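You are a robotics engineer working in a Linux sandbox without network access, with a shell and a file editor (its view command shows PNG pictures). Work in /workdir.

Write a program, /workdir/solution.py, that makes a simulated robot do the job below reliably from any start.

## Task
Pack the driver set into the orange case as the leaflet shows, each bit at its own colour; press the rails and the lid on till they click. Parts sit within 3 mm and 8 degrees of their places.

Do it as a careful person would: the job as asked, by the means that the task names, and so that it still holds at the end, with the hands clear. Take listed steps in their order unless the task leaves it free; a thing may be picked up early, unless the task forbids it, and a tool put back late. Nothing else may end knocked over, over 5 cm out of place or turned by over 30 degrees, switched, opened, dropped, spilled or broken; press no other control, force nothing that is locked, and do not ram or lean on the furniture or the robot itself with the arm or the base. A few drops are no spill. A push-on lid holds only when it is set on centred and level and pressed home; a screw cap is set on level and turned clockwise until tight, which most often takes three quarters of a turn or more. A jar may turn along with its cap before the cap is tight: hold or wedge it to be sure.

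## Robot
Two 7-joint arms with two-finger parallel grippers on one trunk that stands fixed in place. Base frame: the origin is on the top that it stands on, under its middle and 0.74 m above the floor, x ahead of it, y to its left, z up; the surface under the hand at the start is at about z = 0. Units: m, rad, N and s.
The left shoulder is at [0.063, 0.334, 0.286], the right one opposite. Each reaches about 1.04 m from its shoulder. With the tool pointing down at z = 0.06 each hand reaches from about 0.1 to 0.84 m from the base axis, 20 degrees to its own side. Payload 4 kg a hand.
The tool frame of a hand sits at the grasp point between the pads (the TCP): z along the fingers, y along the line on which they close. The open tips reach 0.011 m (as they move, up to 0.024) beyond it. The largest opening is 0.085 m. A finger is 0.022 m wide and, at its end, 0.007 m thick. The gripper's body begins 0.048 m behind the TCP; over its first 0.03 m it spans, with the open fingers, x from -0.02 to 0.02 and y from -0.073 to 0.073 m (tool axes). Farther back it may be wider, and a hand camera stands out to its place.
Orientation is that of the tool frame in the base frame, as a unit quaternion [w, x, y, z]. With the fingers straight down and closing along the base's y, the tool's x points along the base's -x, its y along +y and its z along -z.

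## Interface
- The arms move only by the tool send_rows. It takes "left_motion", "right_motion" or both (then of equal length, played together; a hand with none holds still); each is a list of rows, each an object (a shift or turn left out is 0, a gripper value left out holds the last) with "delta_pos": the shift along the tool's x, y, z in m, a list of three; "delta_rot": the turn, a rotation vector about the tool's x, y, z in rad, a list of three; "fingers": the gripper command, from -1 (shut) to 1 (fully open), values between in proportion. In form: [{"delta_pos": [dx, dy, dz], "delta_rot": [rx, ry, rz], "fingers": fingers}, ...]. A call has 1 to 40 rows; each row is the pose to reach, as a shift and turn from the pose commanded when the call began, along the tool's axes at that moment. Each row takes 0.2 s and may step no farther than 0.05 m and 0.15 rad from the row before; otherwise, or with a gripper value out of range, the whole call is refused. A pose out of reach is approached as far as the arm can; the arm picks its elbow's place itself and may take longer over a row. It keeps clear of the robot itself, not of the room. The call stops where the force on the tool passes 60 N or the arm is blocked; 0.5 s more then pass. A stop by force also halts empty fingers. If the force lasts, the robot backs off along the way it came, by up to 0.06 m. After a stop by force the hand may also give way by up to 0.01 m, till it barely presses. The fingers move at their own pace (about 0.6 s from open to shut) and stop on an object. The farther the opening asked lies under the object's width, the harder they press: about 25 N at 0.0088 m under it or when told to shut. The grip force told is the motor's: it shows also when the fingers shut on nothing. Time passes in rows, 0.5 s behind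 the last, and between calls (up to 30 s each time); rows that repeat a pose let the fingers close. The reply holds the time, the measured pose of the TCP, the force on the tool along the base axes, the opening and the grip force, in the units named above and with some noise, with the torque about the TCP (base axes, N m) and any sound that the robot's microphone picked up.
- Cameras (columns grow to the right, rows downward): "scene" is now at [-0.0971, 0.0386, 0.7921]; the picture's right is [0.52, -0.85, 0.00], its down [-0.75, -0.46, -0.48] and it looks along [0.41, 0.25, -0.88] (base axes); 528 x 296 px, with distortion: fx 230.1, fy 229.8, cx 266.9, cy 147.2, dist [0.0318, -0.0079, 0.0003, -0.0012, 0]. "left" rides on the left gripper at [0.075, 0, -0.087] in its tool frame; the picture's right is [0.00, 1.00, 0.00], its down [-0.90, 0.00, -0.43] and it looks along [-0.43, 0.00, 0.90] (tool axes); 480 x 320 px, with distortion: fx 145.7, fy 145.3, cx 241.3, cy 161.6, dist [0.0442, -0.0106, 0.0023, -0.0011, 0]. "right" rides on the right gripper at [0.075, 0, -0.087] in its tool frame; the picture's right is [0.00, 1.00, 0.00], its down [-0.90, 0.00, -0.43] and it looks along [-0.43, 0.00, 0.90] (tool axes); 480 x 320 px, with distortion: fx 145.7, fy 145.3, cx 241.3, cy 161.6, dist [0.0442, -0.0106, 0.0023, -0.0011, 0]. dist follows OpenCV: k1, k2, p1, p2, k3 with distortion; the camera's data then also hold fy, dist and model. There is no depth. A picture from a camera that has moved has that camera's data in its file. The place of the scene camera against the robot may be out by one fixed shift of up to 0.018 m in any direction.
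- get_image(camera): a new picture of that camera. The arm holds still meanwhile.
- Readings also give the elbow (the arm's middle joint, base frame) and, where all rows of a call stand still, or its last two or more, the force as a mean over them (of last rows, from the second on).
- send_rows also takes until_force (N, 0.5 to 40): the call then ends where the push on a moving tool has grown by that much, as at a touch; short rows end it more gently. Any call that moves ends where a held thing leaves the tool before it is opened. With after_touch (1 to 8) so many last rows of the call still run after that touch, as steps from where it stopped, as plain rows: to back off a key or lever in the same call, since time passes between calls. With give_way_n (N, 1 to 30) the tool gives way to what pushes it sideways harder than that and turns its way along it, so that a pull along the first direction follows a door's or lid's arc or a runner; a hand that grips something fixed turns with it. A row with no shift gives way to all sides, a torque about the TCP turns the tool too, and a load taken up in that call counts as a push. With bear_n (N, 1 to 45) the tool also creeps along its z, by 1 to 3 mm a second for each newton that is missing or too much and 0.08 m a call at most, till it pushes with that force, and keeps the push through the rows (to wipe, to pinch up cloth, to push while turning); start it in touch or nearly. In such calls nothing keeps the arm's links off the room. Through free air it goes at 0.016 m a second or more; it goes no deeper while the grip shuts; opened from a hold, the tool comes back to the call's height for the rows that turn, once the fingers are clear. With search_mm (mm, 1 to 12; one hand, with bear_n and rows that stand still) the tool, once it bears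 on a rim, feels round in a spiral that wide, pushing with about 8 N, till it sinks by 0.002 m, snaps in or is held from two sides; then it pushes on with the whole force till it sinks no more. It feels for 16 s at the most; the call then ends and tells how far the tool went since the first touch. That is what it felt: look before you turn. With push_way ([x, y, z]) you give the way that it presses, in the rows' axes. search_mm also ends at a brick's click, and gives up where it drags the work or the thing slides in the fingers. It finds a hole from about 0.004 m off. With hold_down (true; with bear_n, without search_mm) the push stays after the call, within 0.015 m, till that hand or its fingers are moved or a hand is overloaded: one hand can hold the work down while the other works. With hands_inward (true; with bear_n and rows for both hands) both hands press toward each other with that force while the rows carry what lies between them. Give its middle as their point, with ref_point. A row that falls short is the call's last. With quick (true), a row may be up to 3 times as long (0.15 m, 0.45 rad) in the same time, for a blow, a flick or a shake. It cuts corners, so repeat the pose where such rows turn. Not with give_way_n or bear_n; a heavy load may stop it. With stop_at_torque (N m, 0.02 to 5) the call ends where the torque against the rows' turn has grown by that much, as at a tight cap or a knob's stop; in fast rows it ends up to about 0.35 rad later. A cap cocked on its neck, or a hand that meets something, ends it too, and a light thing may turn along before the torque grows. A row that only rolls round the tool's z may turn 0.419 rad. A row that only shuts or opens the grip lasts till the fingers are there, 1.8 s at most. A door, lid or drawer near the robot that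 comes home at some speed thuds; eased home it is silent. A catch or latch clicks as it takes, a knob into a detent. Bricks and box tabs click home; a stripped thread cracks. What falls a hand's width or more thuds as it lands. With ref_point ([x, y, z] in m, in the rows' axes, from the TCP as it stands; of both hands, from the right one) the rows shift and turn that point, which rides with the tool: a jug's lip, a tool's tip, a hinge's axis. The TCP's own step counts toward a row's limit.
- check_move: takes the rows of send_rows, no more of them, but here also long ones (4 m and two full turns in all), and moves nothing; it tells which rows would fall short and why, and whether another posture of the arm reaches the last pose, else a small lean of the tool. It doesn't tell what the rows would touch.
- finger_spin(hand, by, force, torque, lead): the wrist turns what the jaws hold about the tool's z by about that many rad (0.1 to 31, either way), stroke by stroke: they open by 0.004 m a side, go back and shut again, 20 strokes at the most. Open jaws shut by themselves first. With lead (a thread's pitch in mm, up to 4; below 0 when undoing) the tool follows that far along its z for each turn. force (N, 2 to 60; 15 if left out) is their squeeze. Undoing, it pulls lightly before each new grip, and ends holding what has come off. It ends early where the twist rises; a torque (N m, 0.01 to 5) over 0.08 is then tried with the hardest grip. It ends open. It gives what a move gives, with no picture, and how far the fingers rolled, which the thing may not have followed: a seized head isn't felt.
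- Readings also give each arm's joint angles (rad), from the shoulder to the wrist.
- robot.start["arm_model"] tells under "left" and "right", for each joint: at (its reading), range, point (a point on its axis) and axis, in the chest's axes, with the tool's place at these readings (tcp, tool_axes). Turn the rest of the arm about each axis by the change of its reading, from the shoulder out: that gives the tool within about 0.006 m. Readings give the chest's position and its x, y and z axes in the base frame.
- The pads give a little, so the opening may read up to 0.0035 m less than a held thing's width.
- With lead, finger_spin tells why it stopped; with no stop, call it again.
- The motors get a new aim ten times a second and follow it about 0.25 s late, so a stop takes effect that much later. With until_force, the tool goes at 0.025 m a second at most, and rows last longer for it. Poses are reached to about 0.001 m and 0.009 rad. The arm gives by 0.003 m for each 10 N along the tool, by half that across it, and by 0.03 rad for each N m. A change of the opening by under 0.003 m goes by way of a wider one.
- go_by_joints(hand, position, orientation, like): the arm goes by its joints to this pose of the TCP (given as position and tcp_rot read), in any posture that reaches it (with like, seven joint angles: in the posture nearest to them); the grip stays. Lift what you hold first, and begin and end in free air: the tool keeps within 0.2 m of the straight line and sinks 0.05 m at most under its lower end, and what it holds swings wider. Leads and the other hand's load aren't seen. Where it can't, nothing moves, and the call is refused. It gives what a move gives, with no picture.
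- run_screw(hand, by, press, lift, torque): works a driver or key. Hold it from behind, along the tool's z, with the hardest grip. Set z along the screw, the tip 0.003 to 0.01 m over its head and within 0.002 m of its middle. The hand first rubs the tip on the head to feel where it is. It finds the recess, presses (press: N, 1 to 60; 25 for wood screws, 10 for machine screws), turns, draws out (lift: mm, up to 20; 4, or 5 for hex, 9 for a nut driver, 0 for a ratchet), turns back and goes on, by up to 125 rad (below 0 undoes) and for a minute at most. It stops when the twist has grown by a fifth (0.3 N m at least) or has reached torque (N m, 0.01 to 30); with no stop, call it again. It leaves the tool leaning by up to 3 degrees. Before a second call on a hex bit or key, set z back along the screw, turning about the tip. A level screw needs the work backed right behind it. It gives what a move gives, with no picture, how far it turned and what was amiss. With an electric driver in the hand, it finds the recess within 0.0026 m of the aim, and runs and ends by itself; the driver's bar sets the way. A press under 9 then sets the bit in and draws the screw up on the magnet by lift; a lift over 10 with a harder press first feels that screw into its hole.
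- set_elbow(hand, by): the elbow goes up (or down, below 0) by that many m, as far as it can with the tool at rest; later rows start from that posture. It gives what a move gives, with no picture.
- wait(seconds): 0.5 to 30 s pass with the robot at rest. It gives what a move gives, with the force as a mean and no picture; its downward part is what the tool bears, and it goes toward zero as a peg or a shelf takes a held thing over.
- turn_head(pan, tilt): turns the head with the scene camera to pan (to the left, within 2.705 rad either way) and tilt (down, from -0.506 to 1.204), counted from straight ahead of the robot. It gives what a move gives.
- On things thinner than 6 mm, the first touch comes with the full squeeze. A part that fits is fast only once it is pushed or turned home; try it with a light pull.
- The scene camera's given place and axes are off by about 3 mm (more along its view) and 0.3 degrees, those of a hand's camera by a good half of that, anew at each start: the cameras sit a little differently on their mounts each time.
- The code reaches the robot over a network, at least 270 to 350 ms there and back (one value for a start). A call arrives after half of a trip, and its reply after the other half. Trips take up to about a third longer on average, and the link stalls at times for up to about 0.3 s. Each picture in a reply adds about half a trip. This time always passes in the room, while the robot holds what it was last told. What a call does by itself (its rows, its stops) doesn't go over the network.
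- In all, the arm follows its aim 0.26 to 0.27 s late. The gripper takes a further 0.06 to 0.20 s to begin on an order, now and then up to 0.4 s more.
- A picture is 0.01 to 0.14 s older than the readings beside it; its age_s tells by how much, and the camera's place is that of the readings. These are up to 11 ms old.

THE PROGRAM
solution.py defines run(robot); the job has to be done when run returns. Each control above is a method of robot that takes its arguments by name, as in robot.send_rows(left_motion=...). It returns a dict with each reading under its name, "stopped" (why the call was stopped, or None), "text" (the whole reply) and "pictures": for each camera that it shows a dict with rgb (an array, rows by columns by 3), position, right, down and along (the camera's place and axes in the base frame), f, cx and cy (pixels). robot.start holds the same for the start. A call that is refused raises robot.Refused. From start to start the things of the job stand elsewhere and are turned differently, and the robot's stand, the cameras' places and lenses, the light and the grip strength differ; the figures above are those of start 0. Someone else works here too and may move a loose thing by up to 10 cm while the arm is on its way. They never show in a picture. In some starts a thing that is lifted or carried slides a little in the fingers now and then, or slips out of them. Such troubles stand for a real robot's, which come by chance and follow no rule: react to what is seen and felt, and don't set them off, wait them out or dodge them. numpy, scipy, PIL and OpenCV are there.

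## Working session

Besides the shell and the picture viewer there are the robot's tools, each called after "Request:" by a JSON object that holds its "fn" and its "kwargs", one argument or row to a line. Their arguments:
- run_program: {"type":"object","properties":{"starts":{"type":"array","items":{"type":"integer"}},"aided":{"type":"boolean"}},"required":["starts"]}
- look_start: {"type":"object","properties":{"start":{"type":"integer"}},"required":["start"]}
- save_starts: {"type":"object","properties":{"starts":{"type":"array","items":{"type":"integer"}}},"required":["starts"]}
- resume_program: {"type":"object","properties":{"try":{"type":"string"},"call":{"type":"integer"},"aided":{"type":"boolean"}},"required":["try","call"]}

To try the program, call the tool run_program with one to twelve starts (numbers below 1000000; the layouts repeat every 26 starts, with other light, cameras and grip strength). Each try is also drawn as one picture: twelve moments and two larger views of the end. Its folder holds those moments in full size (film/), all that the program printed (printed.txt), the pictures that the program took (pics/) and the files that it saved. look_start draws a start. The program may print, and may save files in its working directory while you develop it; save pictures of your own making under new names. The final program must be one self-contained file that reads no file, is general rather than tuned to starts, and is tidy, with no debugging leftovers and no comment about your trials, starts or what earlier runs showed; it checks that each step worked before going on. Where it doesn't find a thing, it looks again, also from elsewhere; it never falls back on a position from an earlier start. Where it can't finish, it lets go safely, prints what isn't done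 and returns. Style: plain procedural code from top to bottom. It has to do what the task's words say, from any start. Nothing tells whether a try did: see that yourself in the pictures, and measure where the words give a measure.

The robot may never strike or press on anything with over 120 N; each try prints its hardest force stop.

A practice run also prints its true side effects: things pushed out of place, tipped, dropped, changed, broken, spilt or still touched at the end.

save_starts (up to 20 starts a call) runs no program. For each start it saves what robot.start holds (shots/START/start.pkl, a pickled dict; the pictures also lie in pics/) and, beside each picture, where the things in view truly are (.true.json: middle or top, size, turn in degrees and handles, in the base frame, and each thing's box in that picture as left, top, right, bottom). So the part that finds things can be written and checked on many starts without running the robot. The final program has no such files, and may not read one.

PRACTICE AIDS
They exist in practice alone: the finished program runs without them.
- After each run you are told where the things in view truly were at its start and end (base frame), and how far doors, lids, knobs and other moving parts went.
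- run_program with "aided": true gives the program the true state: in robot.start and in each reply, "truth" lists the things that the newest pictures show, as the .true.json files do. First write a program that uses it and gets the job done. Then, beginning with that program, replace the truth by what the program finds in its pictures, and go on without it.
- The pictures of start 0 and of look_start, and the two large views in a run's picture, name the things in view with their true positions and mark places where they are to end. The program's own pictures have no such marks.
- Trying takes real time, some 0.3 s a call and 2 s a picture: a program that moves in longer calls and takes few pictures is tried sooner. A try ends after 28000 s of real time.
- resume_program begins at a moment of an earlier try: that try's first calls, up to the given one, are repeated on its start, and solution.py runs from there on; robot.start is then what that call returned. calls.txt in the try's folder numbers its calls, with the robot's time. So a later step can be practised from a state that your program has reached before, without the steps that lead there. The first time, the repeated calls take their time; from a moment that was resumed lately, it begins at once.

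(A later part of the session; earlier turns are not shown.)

View /workdir/runs/025_start47/film.png

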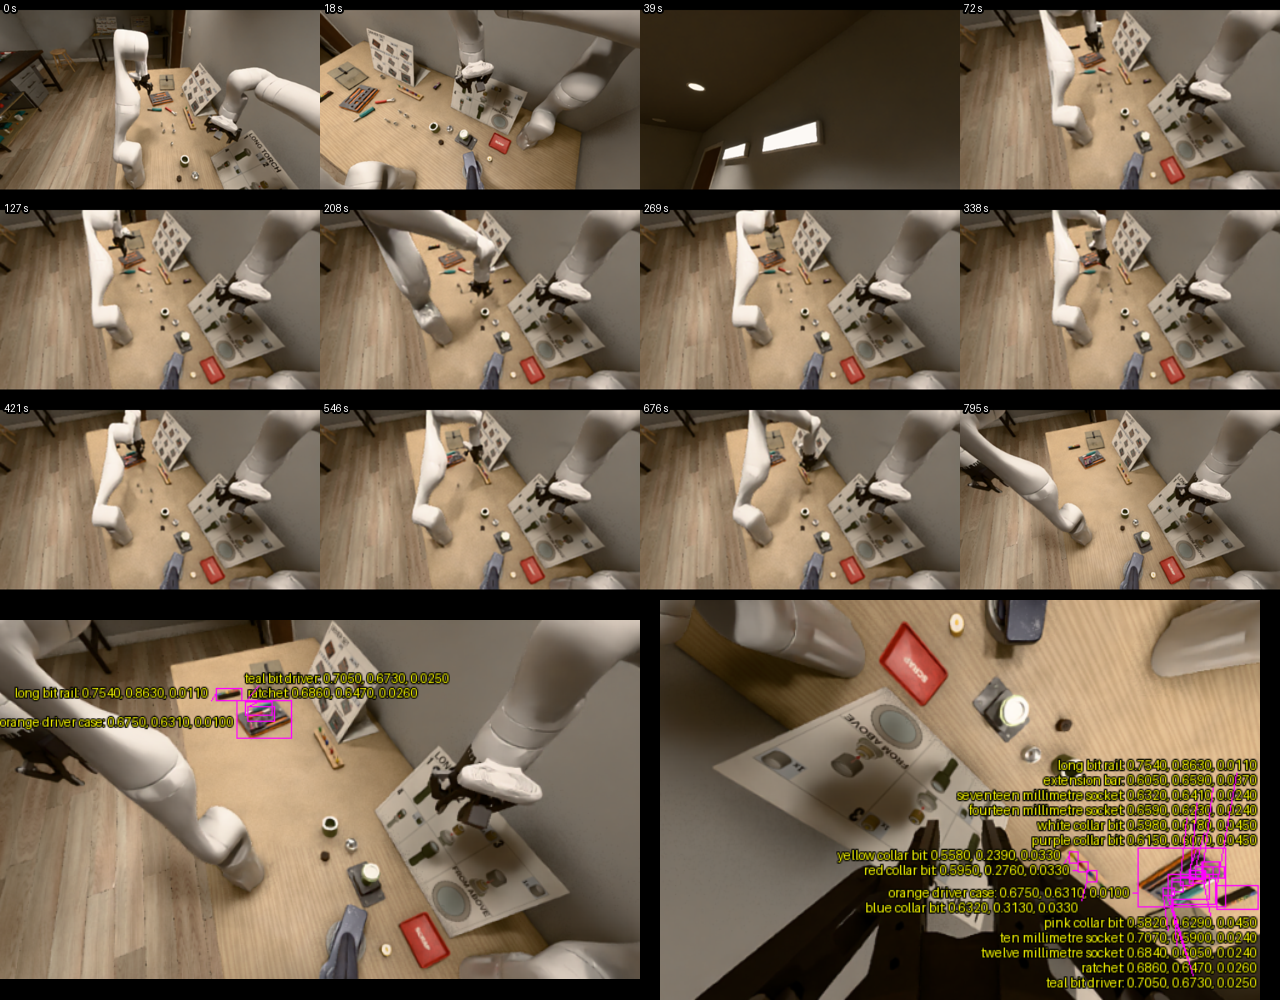

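```bash
cd /workdir && cat seg.py ln.sh vw.py; grep -an "slipped\|^PLAN\|^PACK\|not in its" runs/025_start75/printed.txt | cut -c1-220 | sed -n 8,70p
```

```text
import sys,re
# seg.py run part [maxlines] [regex]: log of one part
L=open('/workdir/runs/%s/printed.txt'%sys.argv[1]).read().split('\n'); cur=[]
for l in L:
    cur.append(l)
    if l.startswith(('PACK','EXPLORED')):
        if l.startswith('PACK '+sys.argv[2]+' |') or (sys.argv[2]=='explore' and l[0]=='E'):
            if len(sys.argv)>4: cur=[c for c in cur if re.search(sys.argv[4],c)]
            for c in cur[:int(sys.argv[3]) if len(sys.argv)>3 else 999]:
                c=re.sub(r'stopped in row \d+ \(\w+ hand\): ','',c).replace('insert>feel_into_pocket','F').replace('>glide','').replace(', ',' ').replace('locate>','').replace('look_at>travel','L').replace(' | upright','').replace('0.','.')
                print(re.sub(' +',' ',c)[:200].lstrip('# '))
        cur=[]
#!/bin/bash
# ln.sh run from to [regex]
sed -n "$2,$3p" runs/$1/printed.txt | grep -E "${4:-.}" | sed -E 's/stopped in row [0-9]+ \(\w+ hand\): //; s/insert>feel_into_pocket/F/; s/>glide//; s/, / /g; s/locate>//; s/look_at>travel/L/; s/ +/ /g; s/([^0-9])0\./\1./g; s/^# //; s/array//g' | cut -c1-${W:-170}
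from dev import *
# vw.py run:pic ... -> tmp/a.png
ims=[]; C={}
for a in sys.argv[1:]:
    r,ks=a.split(':')
    if r not in C: C[r]=rawlog(r)
    for k in ks.split(','):
        im=np.array(C[r][int(k)]['rgb'])[:210].copy(); cv2.putText(im,k,(2,12),0,0.4,(255,255,255)); ims.append(im)
save('tmp/a.png',mont(ims,2))
203:PACK driver | True -1.8 -0.3 0.0 yaw 0 tilt 0 clicks 2 t 400.4 call 149
207:PLAN socket 8 ('left', 'pitch', [-0.3, -0.3], 'cost', [0.6, 0.6], 'lift', [0.04, 0.04], array([0.3932, 0.3676, 0.    , 4.7645]), array([0.821 , 0.5654, 0.01  , 3.9226]), 'upright', 'upright')
240:PLAN socket 8 ('left', 'pitch', [0.3, 0.3], 'cost', [0.6, 0.6], 'lift', [0.04, 0.04], array([0.3933, 0.3675, 0.    , 7.6443]), array([0.821 , 0.5656, 0.01  , 7.0639]), 'upright', 'upright')
260:PACK socket 8 | True -0.4 -0.4 0.0 yaw 0 tilt 0 clicks 2 t 518.0 call 194
264:PLAN socket 10 ('left', 'pitch', [0.3, 0.3], 'cost', [0.6, 0.6], 'lift', [0.04, 0.06], array([0.5189, 0.5767, 0.    , 1.5683]), array([0.8027, 0.547 , 0.01  , 7.0636]), 'upright', 'upright')
274:The socket 10 has slipped out of the fingers.
304:PLAN socket 10 None
305:PLAN socket 10 ('left', 'pitch', [-0.78, 0.79], 'cost', [1.56, 1.58], 'lift', [0.04, 0.04], array([0.5298, 0.546 , 0.    , 1.1724]), array([0.469 , 0.2531, 0.    , 1.0472]), 'tipped', 'upright')
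334:PLAN socket 10 ('left', 'pitch', [0.3, 0.3], 'cost', [0.6, 0.6], 'lift', [0.04, 0.06], array([0.4684, 0.2536, 0.    , 2.3562]), array([0.8027, 0.547 , 0.01  , 7.0636]), 'upright', 'upright')
344:The socket 10 has slipped out of the fingers.
378:PLAN socket 10 None
379:PLAN socket 10 ('left', 'pitch', [0.15, 0.15], 'cost', [0.89, 0.3], 'lift', [0.04, 0.04], array([0.7729, 0.5309, 0.01  , 5.4978]), array([0.4812, 0.1257, 0.    , 3.6652]), 'inverted', 'inverted')
398:PLAN socket 10 None
399:PLAN socket 10 ('left', 'pitch', [-0.0, -0.0], 'cost', [0.27, 0.0], 'lift', [0.04, 0.04], array([0.7617, 0.5073, 0.01  , 5.4978]), array([0.4812, 0.1257, 0.    , 3.6652]), 'inverted', 'inverted')
418:PLAN socket 10 None
419:PLAN socket 10 ('left', 'pitch', [-0.0, -0.0], 'cost', [0.72, 0.0], 'lift', [0.06, 0.04], array([0.7613, 0.506 , 0.01  , 2.8798]), array([0.4812, 0.1257, 0.    , 1.0472]), 'inverted', 'inverted')
438:PLAN socket 10 None
439:PLAN socket 10 ('left', 'pitch', [-0.0, -0.0], 'cost', [0.72, 0.0], 'lift', [0.06, 0.04], array([0.7614, 0.506 , 0.01  , 6.0214]), array([0.4812, 0.1257, 0.    , 4.1888]), 'inverted', 'inverted')
458:PLAN socket 10 None
459:PLAN socket 10 ('left', 'pitch', [-0.0, -0.0], 'cost', [0.81, 0.0], 'lift', [0.04, 0.04], array([0.7602, 0.5067, 0.0144, 1.0472]), array([0.4812, 0.1257, 0.    , 1.5708]), 'inverted', 'inverted')
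478:PLAN socket 10 None
479:PLAN socket 10 ('left', 'pitch', [-0.0, -0.0], 'cost', [0.87, 0.0], 'lift', [0.06, 0.04], array([0.7611, 0.5059, 0.01  , 0.5236]), array([0.4812, 0.1257, 0.    , 1.0472]), 'inverted', 'inverted')
498:PLAN socket 10 None
499:PLAN socket 10 ('left', 'pitch', [-0.0, -0.0], 'cost', [0.83, 0.0], 'lift', [0.06, 0.04], array([0.7616, 0.5056, 0.01  , 0.5236]), array([0.4812, 0.1257, 0.    , 1.0472]), 'inverted', 'inverted')
518:PLAN socket 10 None
519:PLAN socket 10 ('left', 'pitch', [-0.0, -0.0], 'cost', [0.89, 0.0], 'lift', [0.04, 0.04], array([0.7616, 0.5063, 0.01  , 1.0472]), array([0.4812, 0.1257, 0.    , 1.5708]), 'inverted', 'inverted')
538:PLAN socket 10 None
539:PLAN socket 10 ('left', 'pitch', [-0.0, -0.0], 'cost', [0.86, 0.0], 'lift', [0.04, 0.04], array([0.7607, 0.5056, 0.01  , 1.5708]), array([0.4812, 0.1257, 0.    , 2.0944]), 'inverted', 'inverted')
549:PLAN socket 12 ('left', 'pitch', [-0.15, -0.15], 'cost', [0.3, 0.3], 'lift', [0.04, 0.06], array([0.7535, 0.3511, 0.    , 4.1725]), array([0.7828, 0.5273, 0.01  , 3.922 ]), 'upright', 'upright')
640:PLAN socket 12 ('left', 'pitch', [0.15, 0.15], 'cost', [0.3, 0.3], 'lift', [0.04, 0.06], array([0.7543, 0.3498, 0.    , 1.0472]), array([0.7826, 0.5274, 0.01  , 7.0642]), 'upright', 'upright')
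740:PLAN socket 12 ('left', 'pitch', [-0.15, -0.15], 'cost', [0.3, 1.3], 'lift', [0.04, 0.06], array([0.7535, 0.3499, 0.    , 3.6652]), array([0.7827, 0.5277, 0.01  , 3.9222]), 'upright', 'upright')
840:PLAN socket 12 ('left', 'pitch', [0.15, 0.15], 'cost', [0.3, 1.3], 'lift', [0.04, 0.06], array([0.754 , 0.3496, 0.    , 4.1888]), array([0.7826, 0.5272, 0.01  , 7.0635]), 'upright', 'upright')
954:PLAN socket 12 ('left', 'pitch', [-0.15, -0.15], 'cost', [0.3, 2.3], 'lift', [0.04, 0.06], array([0.7539, 0.3498, 0.    , 4.1888]), array([0.7825, 0.5274, 0.01  , 3.9224]), 'upright', 'upright')
1054:PLAN socket 12 ('left', 'pitch', [0.15, 0.15], 'cost', [0.3, 2.3], 'lift', [0.04, 0.06], array([0.7543, 0.3501, 0.    , 1.0472]), array([0.7826, 0.5273, 0.01  , 7.0644]), 'upright', 'upright')
1154:PLAN socket 12 ('left', 'pitch', [-0.15, -0.15], 'cost', [0.3, 3.3], 'lift', [0.04, 0.06], array([0.7548, 0.3492, 0.    , 3.4034]), array([0.7824, 0.5276, 0.01  , 3.9233]), 'upright', 'upright')
1254:PLAN socket 12 ('left', 'pitch', [0.15, 0.15], 'cost', [0.3, 3.3], 'lift', [0.04, 0.06], array([0.7552, 0.3485, 0.    , 1.0472]), array([0.7827, 0.5273, 0.01  , 7.0638]), 'upright', 'upright')
```

```bash
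cd /workdir && export OMP_NUM_THREADS=1; ./ln.sh 025_start75 207 240; echo; ./ln.sh 025_start75 334 420
```

```text
PLAN socket 8 ('left' 'pitch' [-.3 -.3] 'cost' [.6 .6] 'lift' [.04 .04] ([.3932 .3676 . 4.7645]) ([.821 .5654 .01 3.9226]) 'upright' 'upright')
152 pick>travel l 410.4 [.3934 .3653 .0779] [.7 -.2 -.5] .03 
153 pick l 411.7 [.3933 .3654 .0779] [.4 -.4 -.4] .0246 
154 pick pic 47
M pick>still_there | socket 8 | upright pic 47 score .65 shift 1.1 err 1.1 -.2 .0 .0 tilt 0
155 pick l 414.9 [.3938 .3649 .0385] [.7 .2 -1.0] .0246 
156 pick l 416.5 [.3938 .365 .0384] [.3 -.2 -.3] .0125 
157 pick l 418.1 [.3939 .3648 .0788] [.4 .7 -.1] .0125 
158 carry>travel l 419.6 [.3941 .3646 .1196] [.3 -.2 -1.2] .0125 
159 carry>travel l 425.2 [.8189 .5637 .0883] [.1 .2 -.4] .0125 
160 insert pic 48
M insert>track_case | case | upright pic 48 score .00 shift .7 err -.7 -.3 -.0 -.2 tilt 0
161 carry>travel l 431.6 [.3936 .3655 .1186] [-.1 -.2 -.5] .0125 
162 carry>travel l 433.0 [.393 .3655 .0783] [-.6 .4 -.4] .0125 
163 set_down>lower l 438.4 [.3936 .3647 .0384] [-.3 -.5 .9] .0125 touch
164 set_down>let_go l 439.8 [.3923 .3655 .0386] [-.5 .6 -.6] .0256 
165 set_down>let_go l 441.4 [.3934 .3658 .0784] [-.4 -.8 .5] .0256 
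166 inspect>L l 443.0 [.3934 .3655 .1188] [.5 -.3 -.2] .0256 
167 inspect>L l 448.3 [.7265 .4721 .1924] [.5 .6 .5] .0256 
168 inspect>look_at pic 49
M inspect | case | upright pic 49 score .65 shift .3 err -.3 .5 -.0 -.3 tilt 0
169 examine>L l 454.1 [.4241 .3148 .1053] [.0 .7 .8] .0256 
170 examine>look_at pic 50
M examine | socket 8 | upright 1 pic 50 margin .25 [.3934 .368 . . ] err .4 -.0 -.5 tilt 0
171 examine>L l 466.1 [.4355 .4639 .1048] [-.9 -.1 -.4] .0256 
172 examine>look_at pic 51
173 examine>L l 469.2 [.2887 .3786 .1052] [.4 -.2 -.8] .0256 
174 examine>look_at pic 52
175 examine>L l 474.6 [.3815 .495 .1053] [1.1 -1.6 .3] .0256 
176 examine>look_at pic 53
177 examine>L l 477.5 [.4896 .3252 .1045] [.5 -.1 .7] .0256 
178 examine>look_at pic 54
M examine | socket 8 | upright 5 pic 50 margin .38 [.3933 .3675 . 4.7645] err .3 -.5 -.5 tilt 0
PLAN socket 8 ('left' 'pitch' [.3 .3] 'cost' [.6 .6] 'lift' [.04 .04] ([.3933 .3675 . 7.6443]) ([.821 .5656 .01 7.0639]) 'upright' 'upright')

PLAN socket 10 ('left' 'pitch' [.3 .3] 'cost' [.6 .6] 'lift' [.04 .06] ([.4684 .2536 . 2.3562]) ([.8027 .547 .01 7.0636]) 'upright' 'upright')
252 pick>travel l 692.3 [.47 .252 .078] [-.2 .4 -.4] .0198 
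253 pick l 693.6 [.4699 .252 .078] [.0 -.5 -.1] .0268 
254 pick pic 77
M pick>still_there | socket 10 | upright pic 77 score .52 shift .5 err .0 -.8 .0 -.0 tilt 0
255 pick l 696.6 [.4695 .2527 .0383] [.7 .8 .1] .0268 
256 pick l 698.1 [.4695 .2526 .0384] [.3 -.9 .5] .015 
257 pick l 699.8 [.4701 .252 .0784] [-.6 .6 -.7] .015 
258 carry>travel l 701.3 [.4702 .2516 .1184] [-.4 -.6 .8] .015 
259 carry>travel l 708.8 [.8007 .5457 .1073] [.7 .9 .0] .0 stopped (left hand): the held thing left the tool
The socket 10 has slipped out of the fingers.
260 carry>holds l 710.6 [.7998 .5469 .1369] [.1 -.4 .3] .0301 
261 examine>L l 714.8 [.5215 .2846 .105] [.5 .2 .8] .0301 
262 examine>look_at pic 78
M examine | socket 10 | inverted 1 pic 78 margin -.08 [.4578 .2571 . . ] 
263 examine>L l 725.7 [.3621 .2995 .1051] [.2 .2 .6] .0301 
264 examine>look_at pic 79
265 examine>L l 728.4 [.4467 .1521 .1045] [-.1 .0 .3] .0301 
266 examine>look_at pic 80
267 examine>L l 735.2 [.3539 .2675 .1049] [-.2 .0 -.4] .0301 
268 examine>look_at pic 81
269 examine>L l 738.2 [.5009 .353 .1052] [-.2 -.3 .5] .0301 
270 examine>look_at pic 82
M examine | socket 10 | inverted 5 pic 78 margin -.15 [.4445 .2598 . . ] err -333.5 -269.2 -12.5 tilt 49
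271 search_fallen>travel l 742.9 [.6535 .4837 .1922] [-1.0 .7 -.3] .0301 
272 search_fallen l 744.1 [.6534 .4833 .1923] [.0 -.8 -.4] .0301 
273 search_fallen pic 83
M new [] [.778 .529 .026]
274 search_fallen>travel l 747.5 [.7045 .5519 .1922] [-.5 .9 -.7] .0301 
275 search_fallen l 748.6 [.7049 .5521 .1925] [-.1 -.1 .6] .0301 
276 search_fallen pic 84
M new [[.782 .528]] [.778 .529 .026]
277 search_fallen>examine>L l 750.6 [.7291 .5597 .1227] [-1.0 -.3 -.4] .0301 
278 search_fallen>examine>look_at pic 85
M examine | socket 10 | inverted 1 pic 85 margin .25 [.7735 .5308 .02 . ] err -4.5 1.8 7.5 tilt 49
279 search_fallen>examine>L l 761.0 [.7623 .4036 .1223] [-1.1 1.2 .4] .0301 
280 search_fallen>examine>look_at pic 86
281 search_fallen>examine>L l 766.1 [.7924 .5641 .1044] [-.4 -.1 .8] .0301 
282 search_fallen>examine>look_at pic 87
283 search_fallen>examine>L l 769.0 [.8064 .4643 .1053] [.0 .4 .3] .0301 
284 search_fallen>examine>look_at pic 88
285 search_fallen>examine>L l 771.6 [.6691 .5202 .1224] [-1.2 .0 .4] .0301 
286 search_fallen>examine>look_at pic 89
M examine | socket 10 | inverted 5 pic 85 margin .02 [.7729 .5309 .01 . ] err -5.1 1.9 -2.5 tilt 49
PLAN socket 10 None
PLAN socket 10 ('left' 'pitch' [.15 .15] 'cost' [.89 .3] 'lift' [.04 .04] ([.7729 .5309 .01 5.4978]) ([.4812 .1257 . 3.6652]) 'inverted' 'inverted')
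287 pick>travel l 780.4 [.774 .5293 .0773] [-1.4 -.4 -.1] .0301 
288 pick l 782.1 [.7739 .5293 .0773] [.0 .5 -.4] .0269 
289 pick pic 90
M pick>still_there | socket 10 | inverted pic 90 score .45 shift 3.2 err -7.2 4.4 -1.0 .0 tilt 49
290 pick l 785.5 [.7739 .5298 .0452] [.4 -1.2 .1] .0269 touch
291 pick l 786.9 [.7737 .5297 .0775] [1.0 -.2 .8] .0269 
292 examine>L l 791.4 [.7421 .4769 .1234] [-.3 .0 -.7] .0269 
293 examine>look_at pic 91
M examine | socket 10 | inverted 1 pic 91 margin .43 [.7635 .5103 .02 . ] err -14.5 -18.7 7.5 tilt 49
294 examine>L l 798.6 [.796 .4915 .105] [-.7 .3 -.4] .0269 
295 examine>look_at pic 92
296 examine>L l 803.5 [.6896 .614 .1222] [.4 -.3 .1] .0269 
297 examine>look_at pic 93
298 examine>L l 813.6 [.7822 .5429 .1056] [-.6 1.3 1.1] .0269 
299 examine>look_at pic 94
300 examine>L l 818.5 [.7529 .3824 .123] [-.8 -.4 .9] .0269 
301 examine>look_at pic 95
M examine | socket 10 | inverted 5 pic 91 margin .24 [.7617 .5073 .01 . ] err -16.3 -21.7 -2.5 tilt 49
PLAN socket 10 None
PLAN socket 10 ('left' 'pitch' [-.0 -.0] 'cost' [.27 .0] 'lift' [.04 .04] ([.7617 .5073 .01 5.4978]) ([.4812 .1257 . 3.6652]) 'inverted' 'inverted')
302 pick>travel l 832.2 [.7578 .5112 .0749] [.1 -.7 .1] .0269 
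303 pick l 833.3 [.758 .5112 .0754] [-.2 .2 .8] .0269 
304 pick pic 96
M pick>still_there | socket 10 | inverted pic 96 score .74 shift .3 err -16.6 -21.6 -1.0 .0 tilt 49
305 pick l 836.0 [.7582 .5115 .0612] [-.6 .1 1.5] .0269 touch
306 pick l 837.3 [.7571 .5114 .0746] [-.5 .6 -.5] .0269 
307 examine>L l 839.4 [.7307 .561 .1232] [-.2 -.1 -.5] .0269 
308 examine>look_at pic 97
M examine | socket 10 | inverted 1 pic 97 margin .34 [.7621 .5031 .02 . ] err -15.9 -25.9 7.5 tilt 52
309 examine>L l 851.3 [.7198 .4073 .1224] [.0 -.7 .3] .0269 
310 examine>look_at pic 98
311 examine>L l 855.9 [.8116 .5041 .1057] [.0 .0 .2] .0269 
312 examine>look_at pic 99
313 examine>L l 859.2 [.7512 .3989 .1226] [-.2 .7 -.2] .0269 
314 examine>look_at pic 100
315 examine>L l 862.0 [.6657 .546 .1228] [.3 -.2 .3] .0269 
316 examine>look_at pic 101
M examine | socket 10 | inverted 5 pic 97 margin .16 [.7613 .506 .01 . ] err -16.7 -23.0 -2.5 tilt 52
PLAN socket 10 None
PLAN socket 10 ('left' 'pitch' [-.0 -.0] 'cost' [.72 .0] 'lift' [.06 .04] ([.7613 .506 .01 2.8798]) ([.4812 .1257 . 1.0472]) 'inverted' 'inverted')
317 pick>travel l 870.0 [.7559 .5069 .0953] [-1.0 .3 .9] .0269 
```

```bash
cd /workdir && export OMP_NUM_THREADS=1; cat dev.py; python vw.py 025_start75:48,83,85,86,87,91
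```

```text
import sys,glob,pickle,time,re
import cam
from cam import save,mont
for f in sorted(glob.glob('/workdir/src/s*.py')): exec(compile(open(f).read(),f,'exec'))
np.set_printoptions(precision=2,suppress=True,linewidth=200)
NM={'orange driver case':'case','eight millimetre socket':'socket 8','ten millimetre socket':'socket 10','twelve millimetre socket':'socket 12','fourteen millimetre socket':'socket 14','seventeen millimetre socket':'socket 17','extension bar':'extension','teal bit driver':'driver','long bit rail':'long rail','short bit rail':'short rail','clear case lid':'lid','long beech block':'block'}
def nm(n): return NM.get(n,n.replace(' collar bit',''))
def tp(t): return np.array([*t['centre'][:2],t['foot_top_z'][0],np.radians(t['yaw'])])
def vlog(run):
    out=[]
    for p in cam.log(run):
        v=make_view(p,p['hand']); t=p['tag'].split(':'); v['tag']=t[0]; v['name']=nm(t[-1]); v['truth']={nm(k):t for k,t in p['truth'].items()}; v['st']=p['st']; out.append(v)
    return out
def u8(a): return np.clip(a,0,255).astype(np.uint8)
def pair(v,solids,pose,hx,hy,level,cell,ground=WOOD):
    pl=raster((-hx,-hy),(hx,hy),level,cell); a=u8(sample(v,to_world(pose,pl))[0]); b=u8(paint(solids,to_local(pose,v['eye']),pl,ground))
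    e=cv2.Canny(b,30,60)>0; c=a.copy(); c[e]=c[e]//2+np.uint8([0,127,127]); return c[::-1]
def Lazy(v): return v
def at(v):
    "restore state at view v and give it its range"
    import copy; known.clear(); known.update(copy.deepcopy(v['state'])); known.setdefault('unfound',[])
    if 'range' not in v: v['range']=clear_range(v,0 if known['held'] else reading(v['camera'],'gripper_width'))
    return v
def rawlog(run):
    f=open(f'runs/{run}/out.pkl','rb'); L=[]
    while True:
        try: x=pickle.load(f)
        except Exception: return L
        if isinstance(x,list): return x
        L.append(x)
def plog(run):
    out=[]; L=rawlog(run)
    if run<'013':
        pos={int(m[1]):np.array(eval(m[2])) for m in re.finditer(r'# (\d+) \S+ [lr] \S+ (\[.*?\])',open(f'runs/{run}/printed.txt').read())}
        for h in('left','right'):
            b=np.median([pos[p['call']-1]-0.0302*p['down']-0.1108*p['along']-p['position'] for p in L if p['hand']==h and p['tag'] in('cal','survey')],0)
            for p in L:
                if p['hand']==h: p['position']=p['position']+b
    H={h:np.zeros((50,50)) for h in('left','right','scene')}
    for p in L:
        v=make_view(p,p['hand'],H[p['hand']]); t=p['tag'].split(':'); v['tag']=t[0]; v['name']=t[-1]
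        for k in ('truth','stack','call','poses','eye','axes','state','tool'):
            if k in p: v[k]=p[k]
        if 'state' in p and p['hand']!='scene': v=Lazy(v)
        out.append(v)
    return out
def setup(run):
    M,T=pickle.load(open('tmp/cal.pkl','rb'))[run]; V=[remount(v,M[v['camera']]) for v in plog(run)]
    sc=[v for v in V if v['tag']=='scene']; L=find_leaflets(sc); w=find_wall(sc,max(l[0] for l in L)+0.17)
    known.clear(); known.update(poses={},fixed=robot_boxes()+room_boxes(L,w),clutter=[],rests={},packed=[],held=None,failures=[],hand='left',fallen=set())
    for v in V:
        if v['camera']!='scene': v['range']=clear_range(v,0.03)
    return V,[v for v in V if v['tag']=='survey'],T,L,w
RUNS=list(pickle.load(open('tmp/cal.pkl','rb')))
def pmap(f,xs):
    import multiprocessing; cv2.setNumThreads(1)
    with multiprocessing.Pool(2) as p: return p.map(f,xs,1)
def falls(fn='tmp/f26.pkl'):
    F=pickle.load(open(fn,'rb'))
    for f in F:
        for k in('re','old','close'):
            for v in f[k]: v['rgb']=np.float32(v['rgb'])
    return F
def use(f):
    import copy; known.clear(); known.update(copy.deepcopy(f['state']))
def crop(v,c,h=0.035,res=0.0005,label=''):
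    c=np.array(c); im=u8(sample(v,raster(c[:2]-h,c[:2]+h-res/2,c[2],res))[0])[::-1].copy(); cv2.putText(im,label,(0,10),0,0.35,(255,255,255)); return im
```

View /workdir/tmp/a.png

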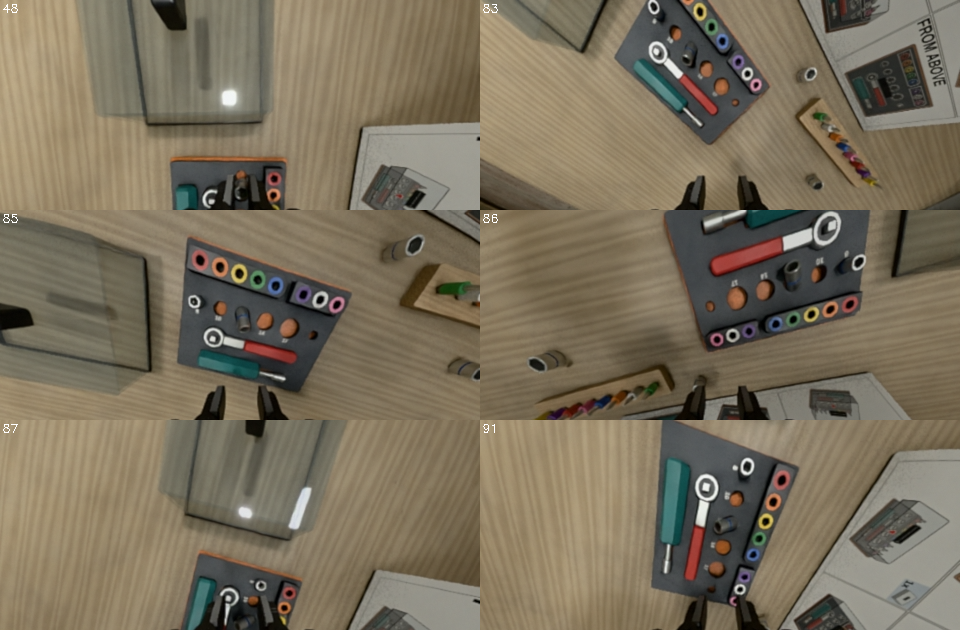

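```bash
cd /workdir && export OMP_NUM_THREADS=1; grep -an "slipped\|^PACK\|not in its" runs/025_start73/printed.txt | cut -c1-100;  W=150 ./ln.sh 025_start73 130 420 "^PLAN.*pitch|5 pic|slipped|touch|left the|inspect \| case" | head -60
```

```text
115:PACK long rail | False 100.7 -290.5 -10.0 yaw -10 tilt 0 clicks 0 t 268.7 call 83
121:PACK long rail | False 100.7 -290.5 -10.0 yaw -10 tilt 0 clicks 0 t 270.4 call 85
146:PACK short rail | True 0.6 -0.2 0.0 yaw 0 tilt 0 clicks 1 t 314.3 call 104
159:The ratchet has slipped out of the fingers.
443:PACK driver | True -0.4 0.4 0.0 yaw 0 tilt 0 clicks 1 t 1121.9 call 323
472:PACK socket 8 | True -0.1 0.2 0.0 yaw 0 tilt 0 clicks 1 t 1162.9 call 346
526:The socket 10 has slipped out of the fingers.
575:The socket 10 has slipped out of the fingers.
653:The socket 10 has slipped out of the fingers.
1011:PACK socket 12 | True 0.3 0.5 0.0 yaw 0 tilt 0 clicks 1 t 2355.2 call 768
98 F>lower l 304.3 [.598 .6179 .046] [.1 -.5 .3] .02 heard: snap | touch
PLAN ratchet ('left' 'pitch' [-.0 -.0] 'cost' [.03 .0] 'lift' [.06 .04] ([.5953 .4646 . 1.4675]) ([.6853 .6469 .014 2.5474]) 'upright' 'upright')
113 carry>travel l 336.4 [.6848 .647 .0836] [.0 -.4 -.5] .0001 stopped (left hand): the held thing left the tool
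The ratchet has slipped out of the fingers.
M examine | ratchet | face half left 5 pic 46 margin .02 [.7475 .6416 .0053 2.5224] err 66.7 19.4 -10.6 tilt 0
PLAN ratchet ('left' 'pitch' [-.3 -.3] 'cost' [.6 .6] 'lift' [.06 .06] ([.7475 .6416 .0053 2.5224]) ([.43 .197 . .5236]) 'face half left' 'face half l
135 pick>travel l 427.8 [.7453 .643 .0933] [-.7 .4 .7] .0301 
138 pick l 433.4 [.746 .6433 .0458] [-1.4 .2 2.0] .0283 touch
M examine | ratchet | face half right 5 pic 53 margin .01 [.7094 .5454 .006 2.5486] err 26.2 -80.3 -10.0 tilt 0
PLAN ratchet ('left' 'pitch' [-.0 -.0] 'cost' [.0 .0] 'lift' [.06 .06] ([.7094 .5454 .006 2.5486]) ([.43 .197 . 2.0944]) 'face half right' 'face half 
155 pick l 491.5 [.7099 .5452 .0435] [.1 .0 .3] .0283 touch
M examine | ratchet | face half right 5 pic 60 margin .06 [.6403 .5867 .0062 5.6805] err -40.5 -35.6 -9.8 tilt 0
PLAN ratchet ('left' 'pitch' [-.0 -.0] 'cost' [.29 .0] 'lift' [.06 .06] ([.6403 .5867 .0062 5.6805]) ([.43 .197 . 4.1888]) 'face half right' 'face hal
172 pick l 555.5 [.6399 .5875 .0437] [-.6 -.7 2.0] .028 touch
M examine | ratchet | face half right 5 pic 67 margin .06 [.7113 .5439 .0076 2.5459] err 28.1 -81.8 -8.4 tilt 0
PLAN ratchet ('left' 'pitch' [.0 .0] 'cost' [.0 .0] 'lift' [.06 .06] ([.7113 .5439 .0076 2.5459]) ([.43 .197 . 2.618]) 'face half right' 'face half ri
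189 pick l 624.4 [.7118 .5439 .0435] [.0 .5 1.2] .0284 touch
M examine | ratchet | face half right 5 pic 74 margin .05 [.7097 .545 .0066 2.5513] err 26.5 -80.7 -9.3 tilt 0
PLAN ratchet ('left' 'pitch' [-.0 -.0] 'cost' [.0 .0] 'lift' [.06 .06] ([.7097 .545 .0066 2.5513]) ([.43 .197 . 1.0472]) 'face half right' 'face half 
205 pick pic 79
206 pick l 686.1 [.677 .5671 .0436] [-.4 -.5 1.5] .028 touch
M examine | ratchet | face half right 5 pic 81 margin .06 [.6403 .5867 .006 5.6821] err -40.5 -35.5 -10.0 tilt 0
PLAN ratchet ('left' 'pitch' [.0 .0] 'cost' [.29 .0] 'lift' [.06 .06] ([.6403 .5867 .006 5.6821]) ([.43 .197 . 4.1888]) 'face half right' 'face half r
223 pick l 757.4 [.64 .5873 .0433] [-.2 .1 .8] .0278 touch
M examine | ratchet | face half left 5 pic 87 margin .06 [.6998 .5461 .0074 2.546 ] err 19.0 -76.2 -8.6 tilt 0
PLAN ratchet ('left' 'pitch' [.0 .0] 'cost' [.0 .0] 'lift' [.06 .06] ([.6998 .5461 .0074 2.546 ]) ([.43 .197 . 1.0472]) 'face half left' 'face half le
235 pick>travel l 817.7 [.6842 .557 .093] [.4 .8 -.6] .0285 
M examine | ratchet | face half right 5 pic 94 margin .07 [.6407 .5863 .0066 5.6892] err -40.1 -36.0 -9.4 tilt 0
PLAN ratchet ('left' 'pitch' [-.0 -.0] 'cost' [.0 .0] 'lift' [.06 .06] ([.6407 .5863 .0066 5.6892]) ([.43 .197 . 5.7596]) 'face half right' 'face half
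253 pick l 881.2 [.6737 .5647 .0436] [-.3 -.4 .7] .0285 touch
M examine | ratchet | face half left 5 pic 101 margin .06 [.7088 .5402 .0068 2.5474] err 28.0 -82.1 -9.1 tilt 0
PLAN ratchet ('left' 'pitch' [.0 .0] 'cost' [1.0 .0] 'lift' [.06 .06] ([.7088 .5402 .0068 2.5474]) ([.43 .197 . 2.618]) 'face half left' 'face half le
270 pick l 954.5 [.7088 .5403 .0437] [-.8 -.3 1.1] .0285 touch
M examine | ratchet | face half left 5 pic 108 margin .03 [.7059 .5424 .0079 2.5501] err 25.1 -79.9 -8.1 tilt 0
PLAN ratchet ('left' 'pitch' [-.0 -.0] 'cost' [1.0 .0] 'lift' [.06 .06] ([.7059 .5424 .0079 2.5501]) ([.43 .197 . 2.0944]) 'face half left' 'face half
285 pick l 1016.3 [.7061 .5424 .0942] [-.2 .3 .5] .0285 
287 pick l 1020.4 [.7064 .5423 .0434] [.2 -.6 1.2] .0285 touch
M examine | ratchet | face left 5 pic 115 margin .06 [.6413 .5884 .014 5.6623] err -38.4 -32.4 -5.8 tilt 0
PLAN ratchet ('left' 'pitch' [.0 .0] 'cost' [1.26 .0] 'lift' [.06 .04] ([.6413 .5884 .014 5.6623]) ([.43 .197 . 4.1888]) 'face left' 'face left')
304 pick l 1088.4 [.6412 .5886 .0434] [-.4 -.2 1.4] .028 touch
305 pick l 1089.9 [.6409 .5871 .0996] [.2 .4 .3] .0284 
```

```bash
cd /workdir && export OMP_NUM_THREADS=1; W=150 ./ln.sh 025_start73 146 200 "^M|slipped"; python vw.py 025_start73:38,44,45,46,53,60
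```

```text
M inspect | ratchet | upright pic 40 score .77 shift .5 err .3 -.4 .0 .1 tilt 0
M pick>still_there | ratchet | upright pic 41 score .75 shift .5 err -.1 -.5 .0 .3 tilt 0
The ratchet has slipped out of the fingers.
M examine | ratchet | None 1 pic 42 margin -1.00 None 
M new [] [.682 .624 .032]
M new [[.652 .652] [.678 .628] [.726 .61]] [.682 .624 .032]
M examine | ratchet | face right 1 pic 45 margin .15 [.6877 .6188 . 2.3989] err 8.4 -2.3 -19.8 tilt 0
M examine | ratchet | face half left 1 pic 46 margin .12 [.7016 .6732 .02 5.7093] err 18.5 47.4 4.0 tilt 0
M examine | ratchet | face half left 5 pic 46 margin .02 [.7475 .6416 .0053 2.5224] err 66.7 19.4 -10.6 tilt 0
M pick>still_there | ratchet | face half left pic 51 score .53 shift .2 err 65.7 17.6 -14.7 8.0 tilt 0
M examine | ratchet | face half right 1 pic 52 margin .20 [.6999 .6745 .02 5.6898] err 19.0 52.2 4.0 tilt 0
M examine | ratchet | upright 1 pic 53 margin .27 [.6821 .6242 .02 2.4058] err -.0 .3 -.0 tilt 0
```

View /workdir/tmp/a.png

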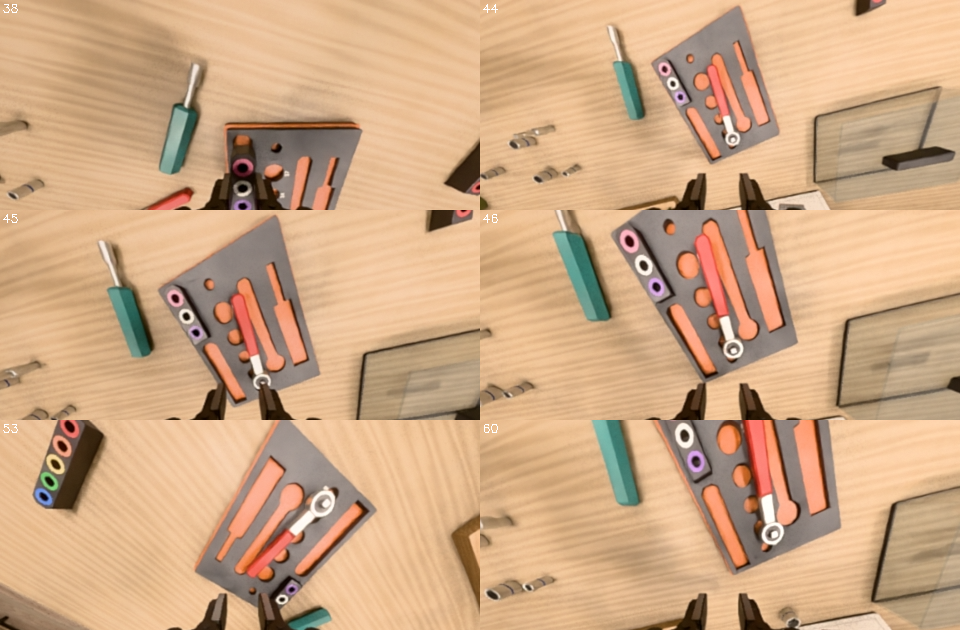

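```bash
cd /workdir && export OMP_NUM_THREADS=1; cat inject.py; cat > t61.py <<'E'
import glob,re,numpy as np
for d in sorted(glob.glob('runs/0[12]*/printed.txt')):
    T=open(d,errors='replace').read(); L=T.split('\n')
    if 'EXPLORED' not in T: continue
    out=[]; tgt=None; inj=False
    for i,l in enumerate(L):
        if l.startswith('PLAN') and 'pitch' in l:
            a=re.findall(r'array\((\[.*?\])\)',l); inj=False
            if len(a)>1: src,tgt=[np.array(eval(x)) for x in a[:2]]
            n=l[5:].split(' (')[0]
        if l.startswith('DROP'): inj=True
        if 'left the tool' in l and not inj and tgt is not None:
            p=np.array(eval(re.search(r'\[.*?\]',l)[0])); out.append('%s %s s%.2f t%.2f'%(n,l.split()[2].split('>')[0],np.hypot(*(p[:2]-src[:2])),np.hypot(*(p[:2]-tgt[:2]))))
    print(d[5:-12].replace('start',''),'; '.join(out),end='\n' if out else '| ')
E
python t61.py
```

```text
# ======== drop injection (dev only)
_DROP=dict(p=0.2); _DONE=set(); _carry=carry; _RNG=[]
def _drop(hand,stop):
    name=known['held']
    if not _RNG: _RNG.append(np.random.default_rng(int(abs(known['robot'].start['left_position'][0])*1e6+known['robot'].start['pictures']['scene']['rgb'].sum())))
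    g=_RNG[0]
    if name and name not in _DONE and reading(hand,'gripper_width')>0.004:
        _DONE.add(name); u=g.random(); s=max(0,min(1,g.uniform(-0.6,1.1)))
        if u<_DROP.get(name,_DROP['p']):
            p,a=known['aims'][hand]; way=(stop['hover']-p)*(1,1,0); boxes=obstacles(name); balls=np.vstack([hand_balls(0.04),known['load']]); w=GRIPS[name][0]+0.012
            for up in (0,0.02,0.04,0.06,0.08,0.1):
                if s==0 or all(joints_for(hand,q,a) is not None and clearance(boxes,q,a,balls)>0.012 and forearm_room(hand,joints_for(hand,q,a),boxes)>0.01 for q in p+up*UP+np.linspace(0,s,20)[:,None]*way): break
            else: s,up=0,0.04
            if up: glide(hand,p+up*UP)
            L=s*np.linalg.norm(way)
            if L>0.1: glide(hand,p+up*UP+way*s*(1-0.09/L))
            glide(hand,p+up*UP+s*way,opening=w,step=0.025,hold=2); glide(hand,opening=0); glide(hand,opening=0,hold=3)
            print('DROP',name,'share %.2f'%s,'at',reading(hand,'position'))
    return _carry(hand,stop)
carry=_drop
014_1 | 015_0 | 015_10 red pick s0.00 t0.20
015_14 | 015_15 | 015_16 socket 14 carry s0.00 t0.19
015_17 driver carry s0.23 t0.01
015_19 | 015_2 lid carry s0.00 t0.27
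015_28 short rail carry s0.11 t0.07
015_3 | 015_8 | 015_9 | 016_11 | 016_12 | 016_13 | 016_18 | 016_4 driver pick s0.01 t0.17
016_5 | 016_6 | 016_7 | 017_11 socket 14 carry s0.00 t0.19
017_12 | 017_5 purple carry s0.34 t0.00
017_6 | 018_52 | 018_53 driver carry s0.18 t0.04; socket 10 carry s0.11 t0.34
018_54 | 018_55 socket 10 carry s0.21 t0.31
018_59 socket 12 carry s0.14 t0.23; blue carry s0.32 t0.05
018_60 extension glide s0.00 t0.32
018_61 ratchet carry s0.49 t0.00; socket 12 carry s0.24 t0.13
018_62 | 018_66 | 018_68 socket 10 carry s0.02 t0.28
018_71 | 018_76 lid carry s0.00 t0.27
019_78 driver carry s0.01 t0.25
019_80 | 019_81 | 019_86 | 019_87 socket 17 carry s0.20 t0.06; lid carry s0.00 t0.24
019_88 ratchet carry s0.00 t0.42
019_92 socket 10 carry s0.22 t0.26; socket 10 set_down s0.16 t0.02
019_94 | 020_12 ratchet carry s0.07 t0.33
020_5 | 020_81 | 020_88 ratchet pick s0.00 t0.00
021_105 | 021_108 | 021_110 socket 17 pick s0.00 t0.10
021_111 | 021_117 | 021_119 | 022_130 | 022_132 | 022_133 | 022_138 | 022_139 short rail carry s0.18 t0.01; socket 12 carry s0.17 t0.20; blue carry s0.30 t0.01
022_144 | 022_146 | 022_149 | 023_130 long rail pick s0.01 t0.80
023_146 | 023_160 pink carry s0.04 t0.21
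023_176 | 023_178 | 023_181 | 025_47 | 025_49 | 025_73 ratchet carry s0.20 t0.00; socket 10 carry s0.47 t0.00; socket 10 carry s0.01 t0.69; socket 10 carry s0.35 t0.40
025_75 socket 10 carry s0.15 t0.13; socket 10 carry s0.44 t0.00
```

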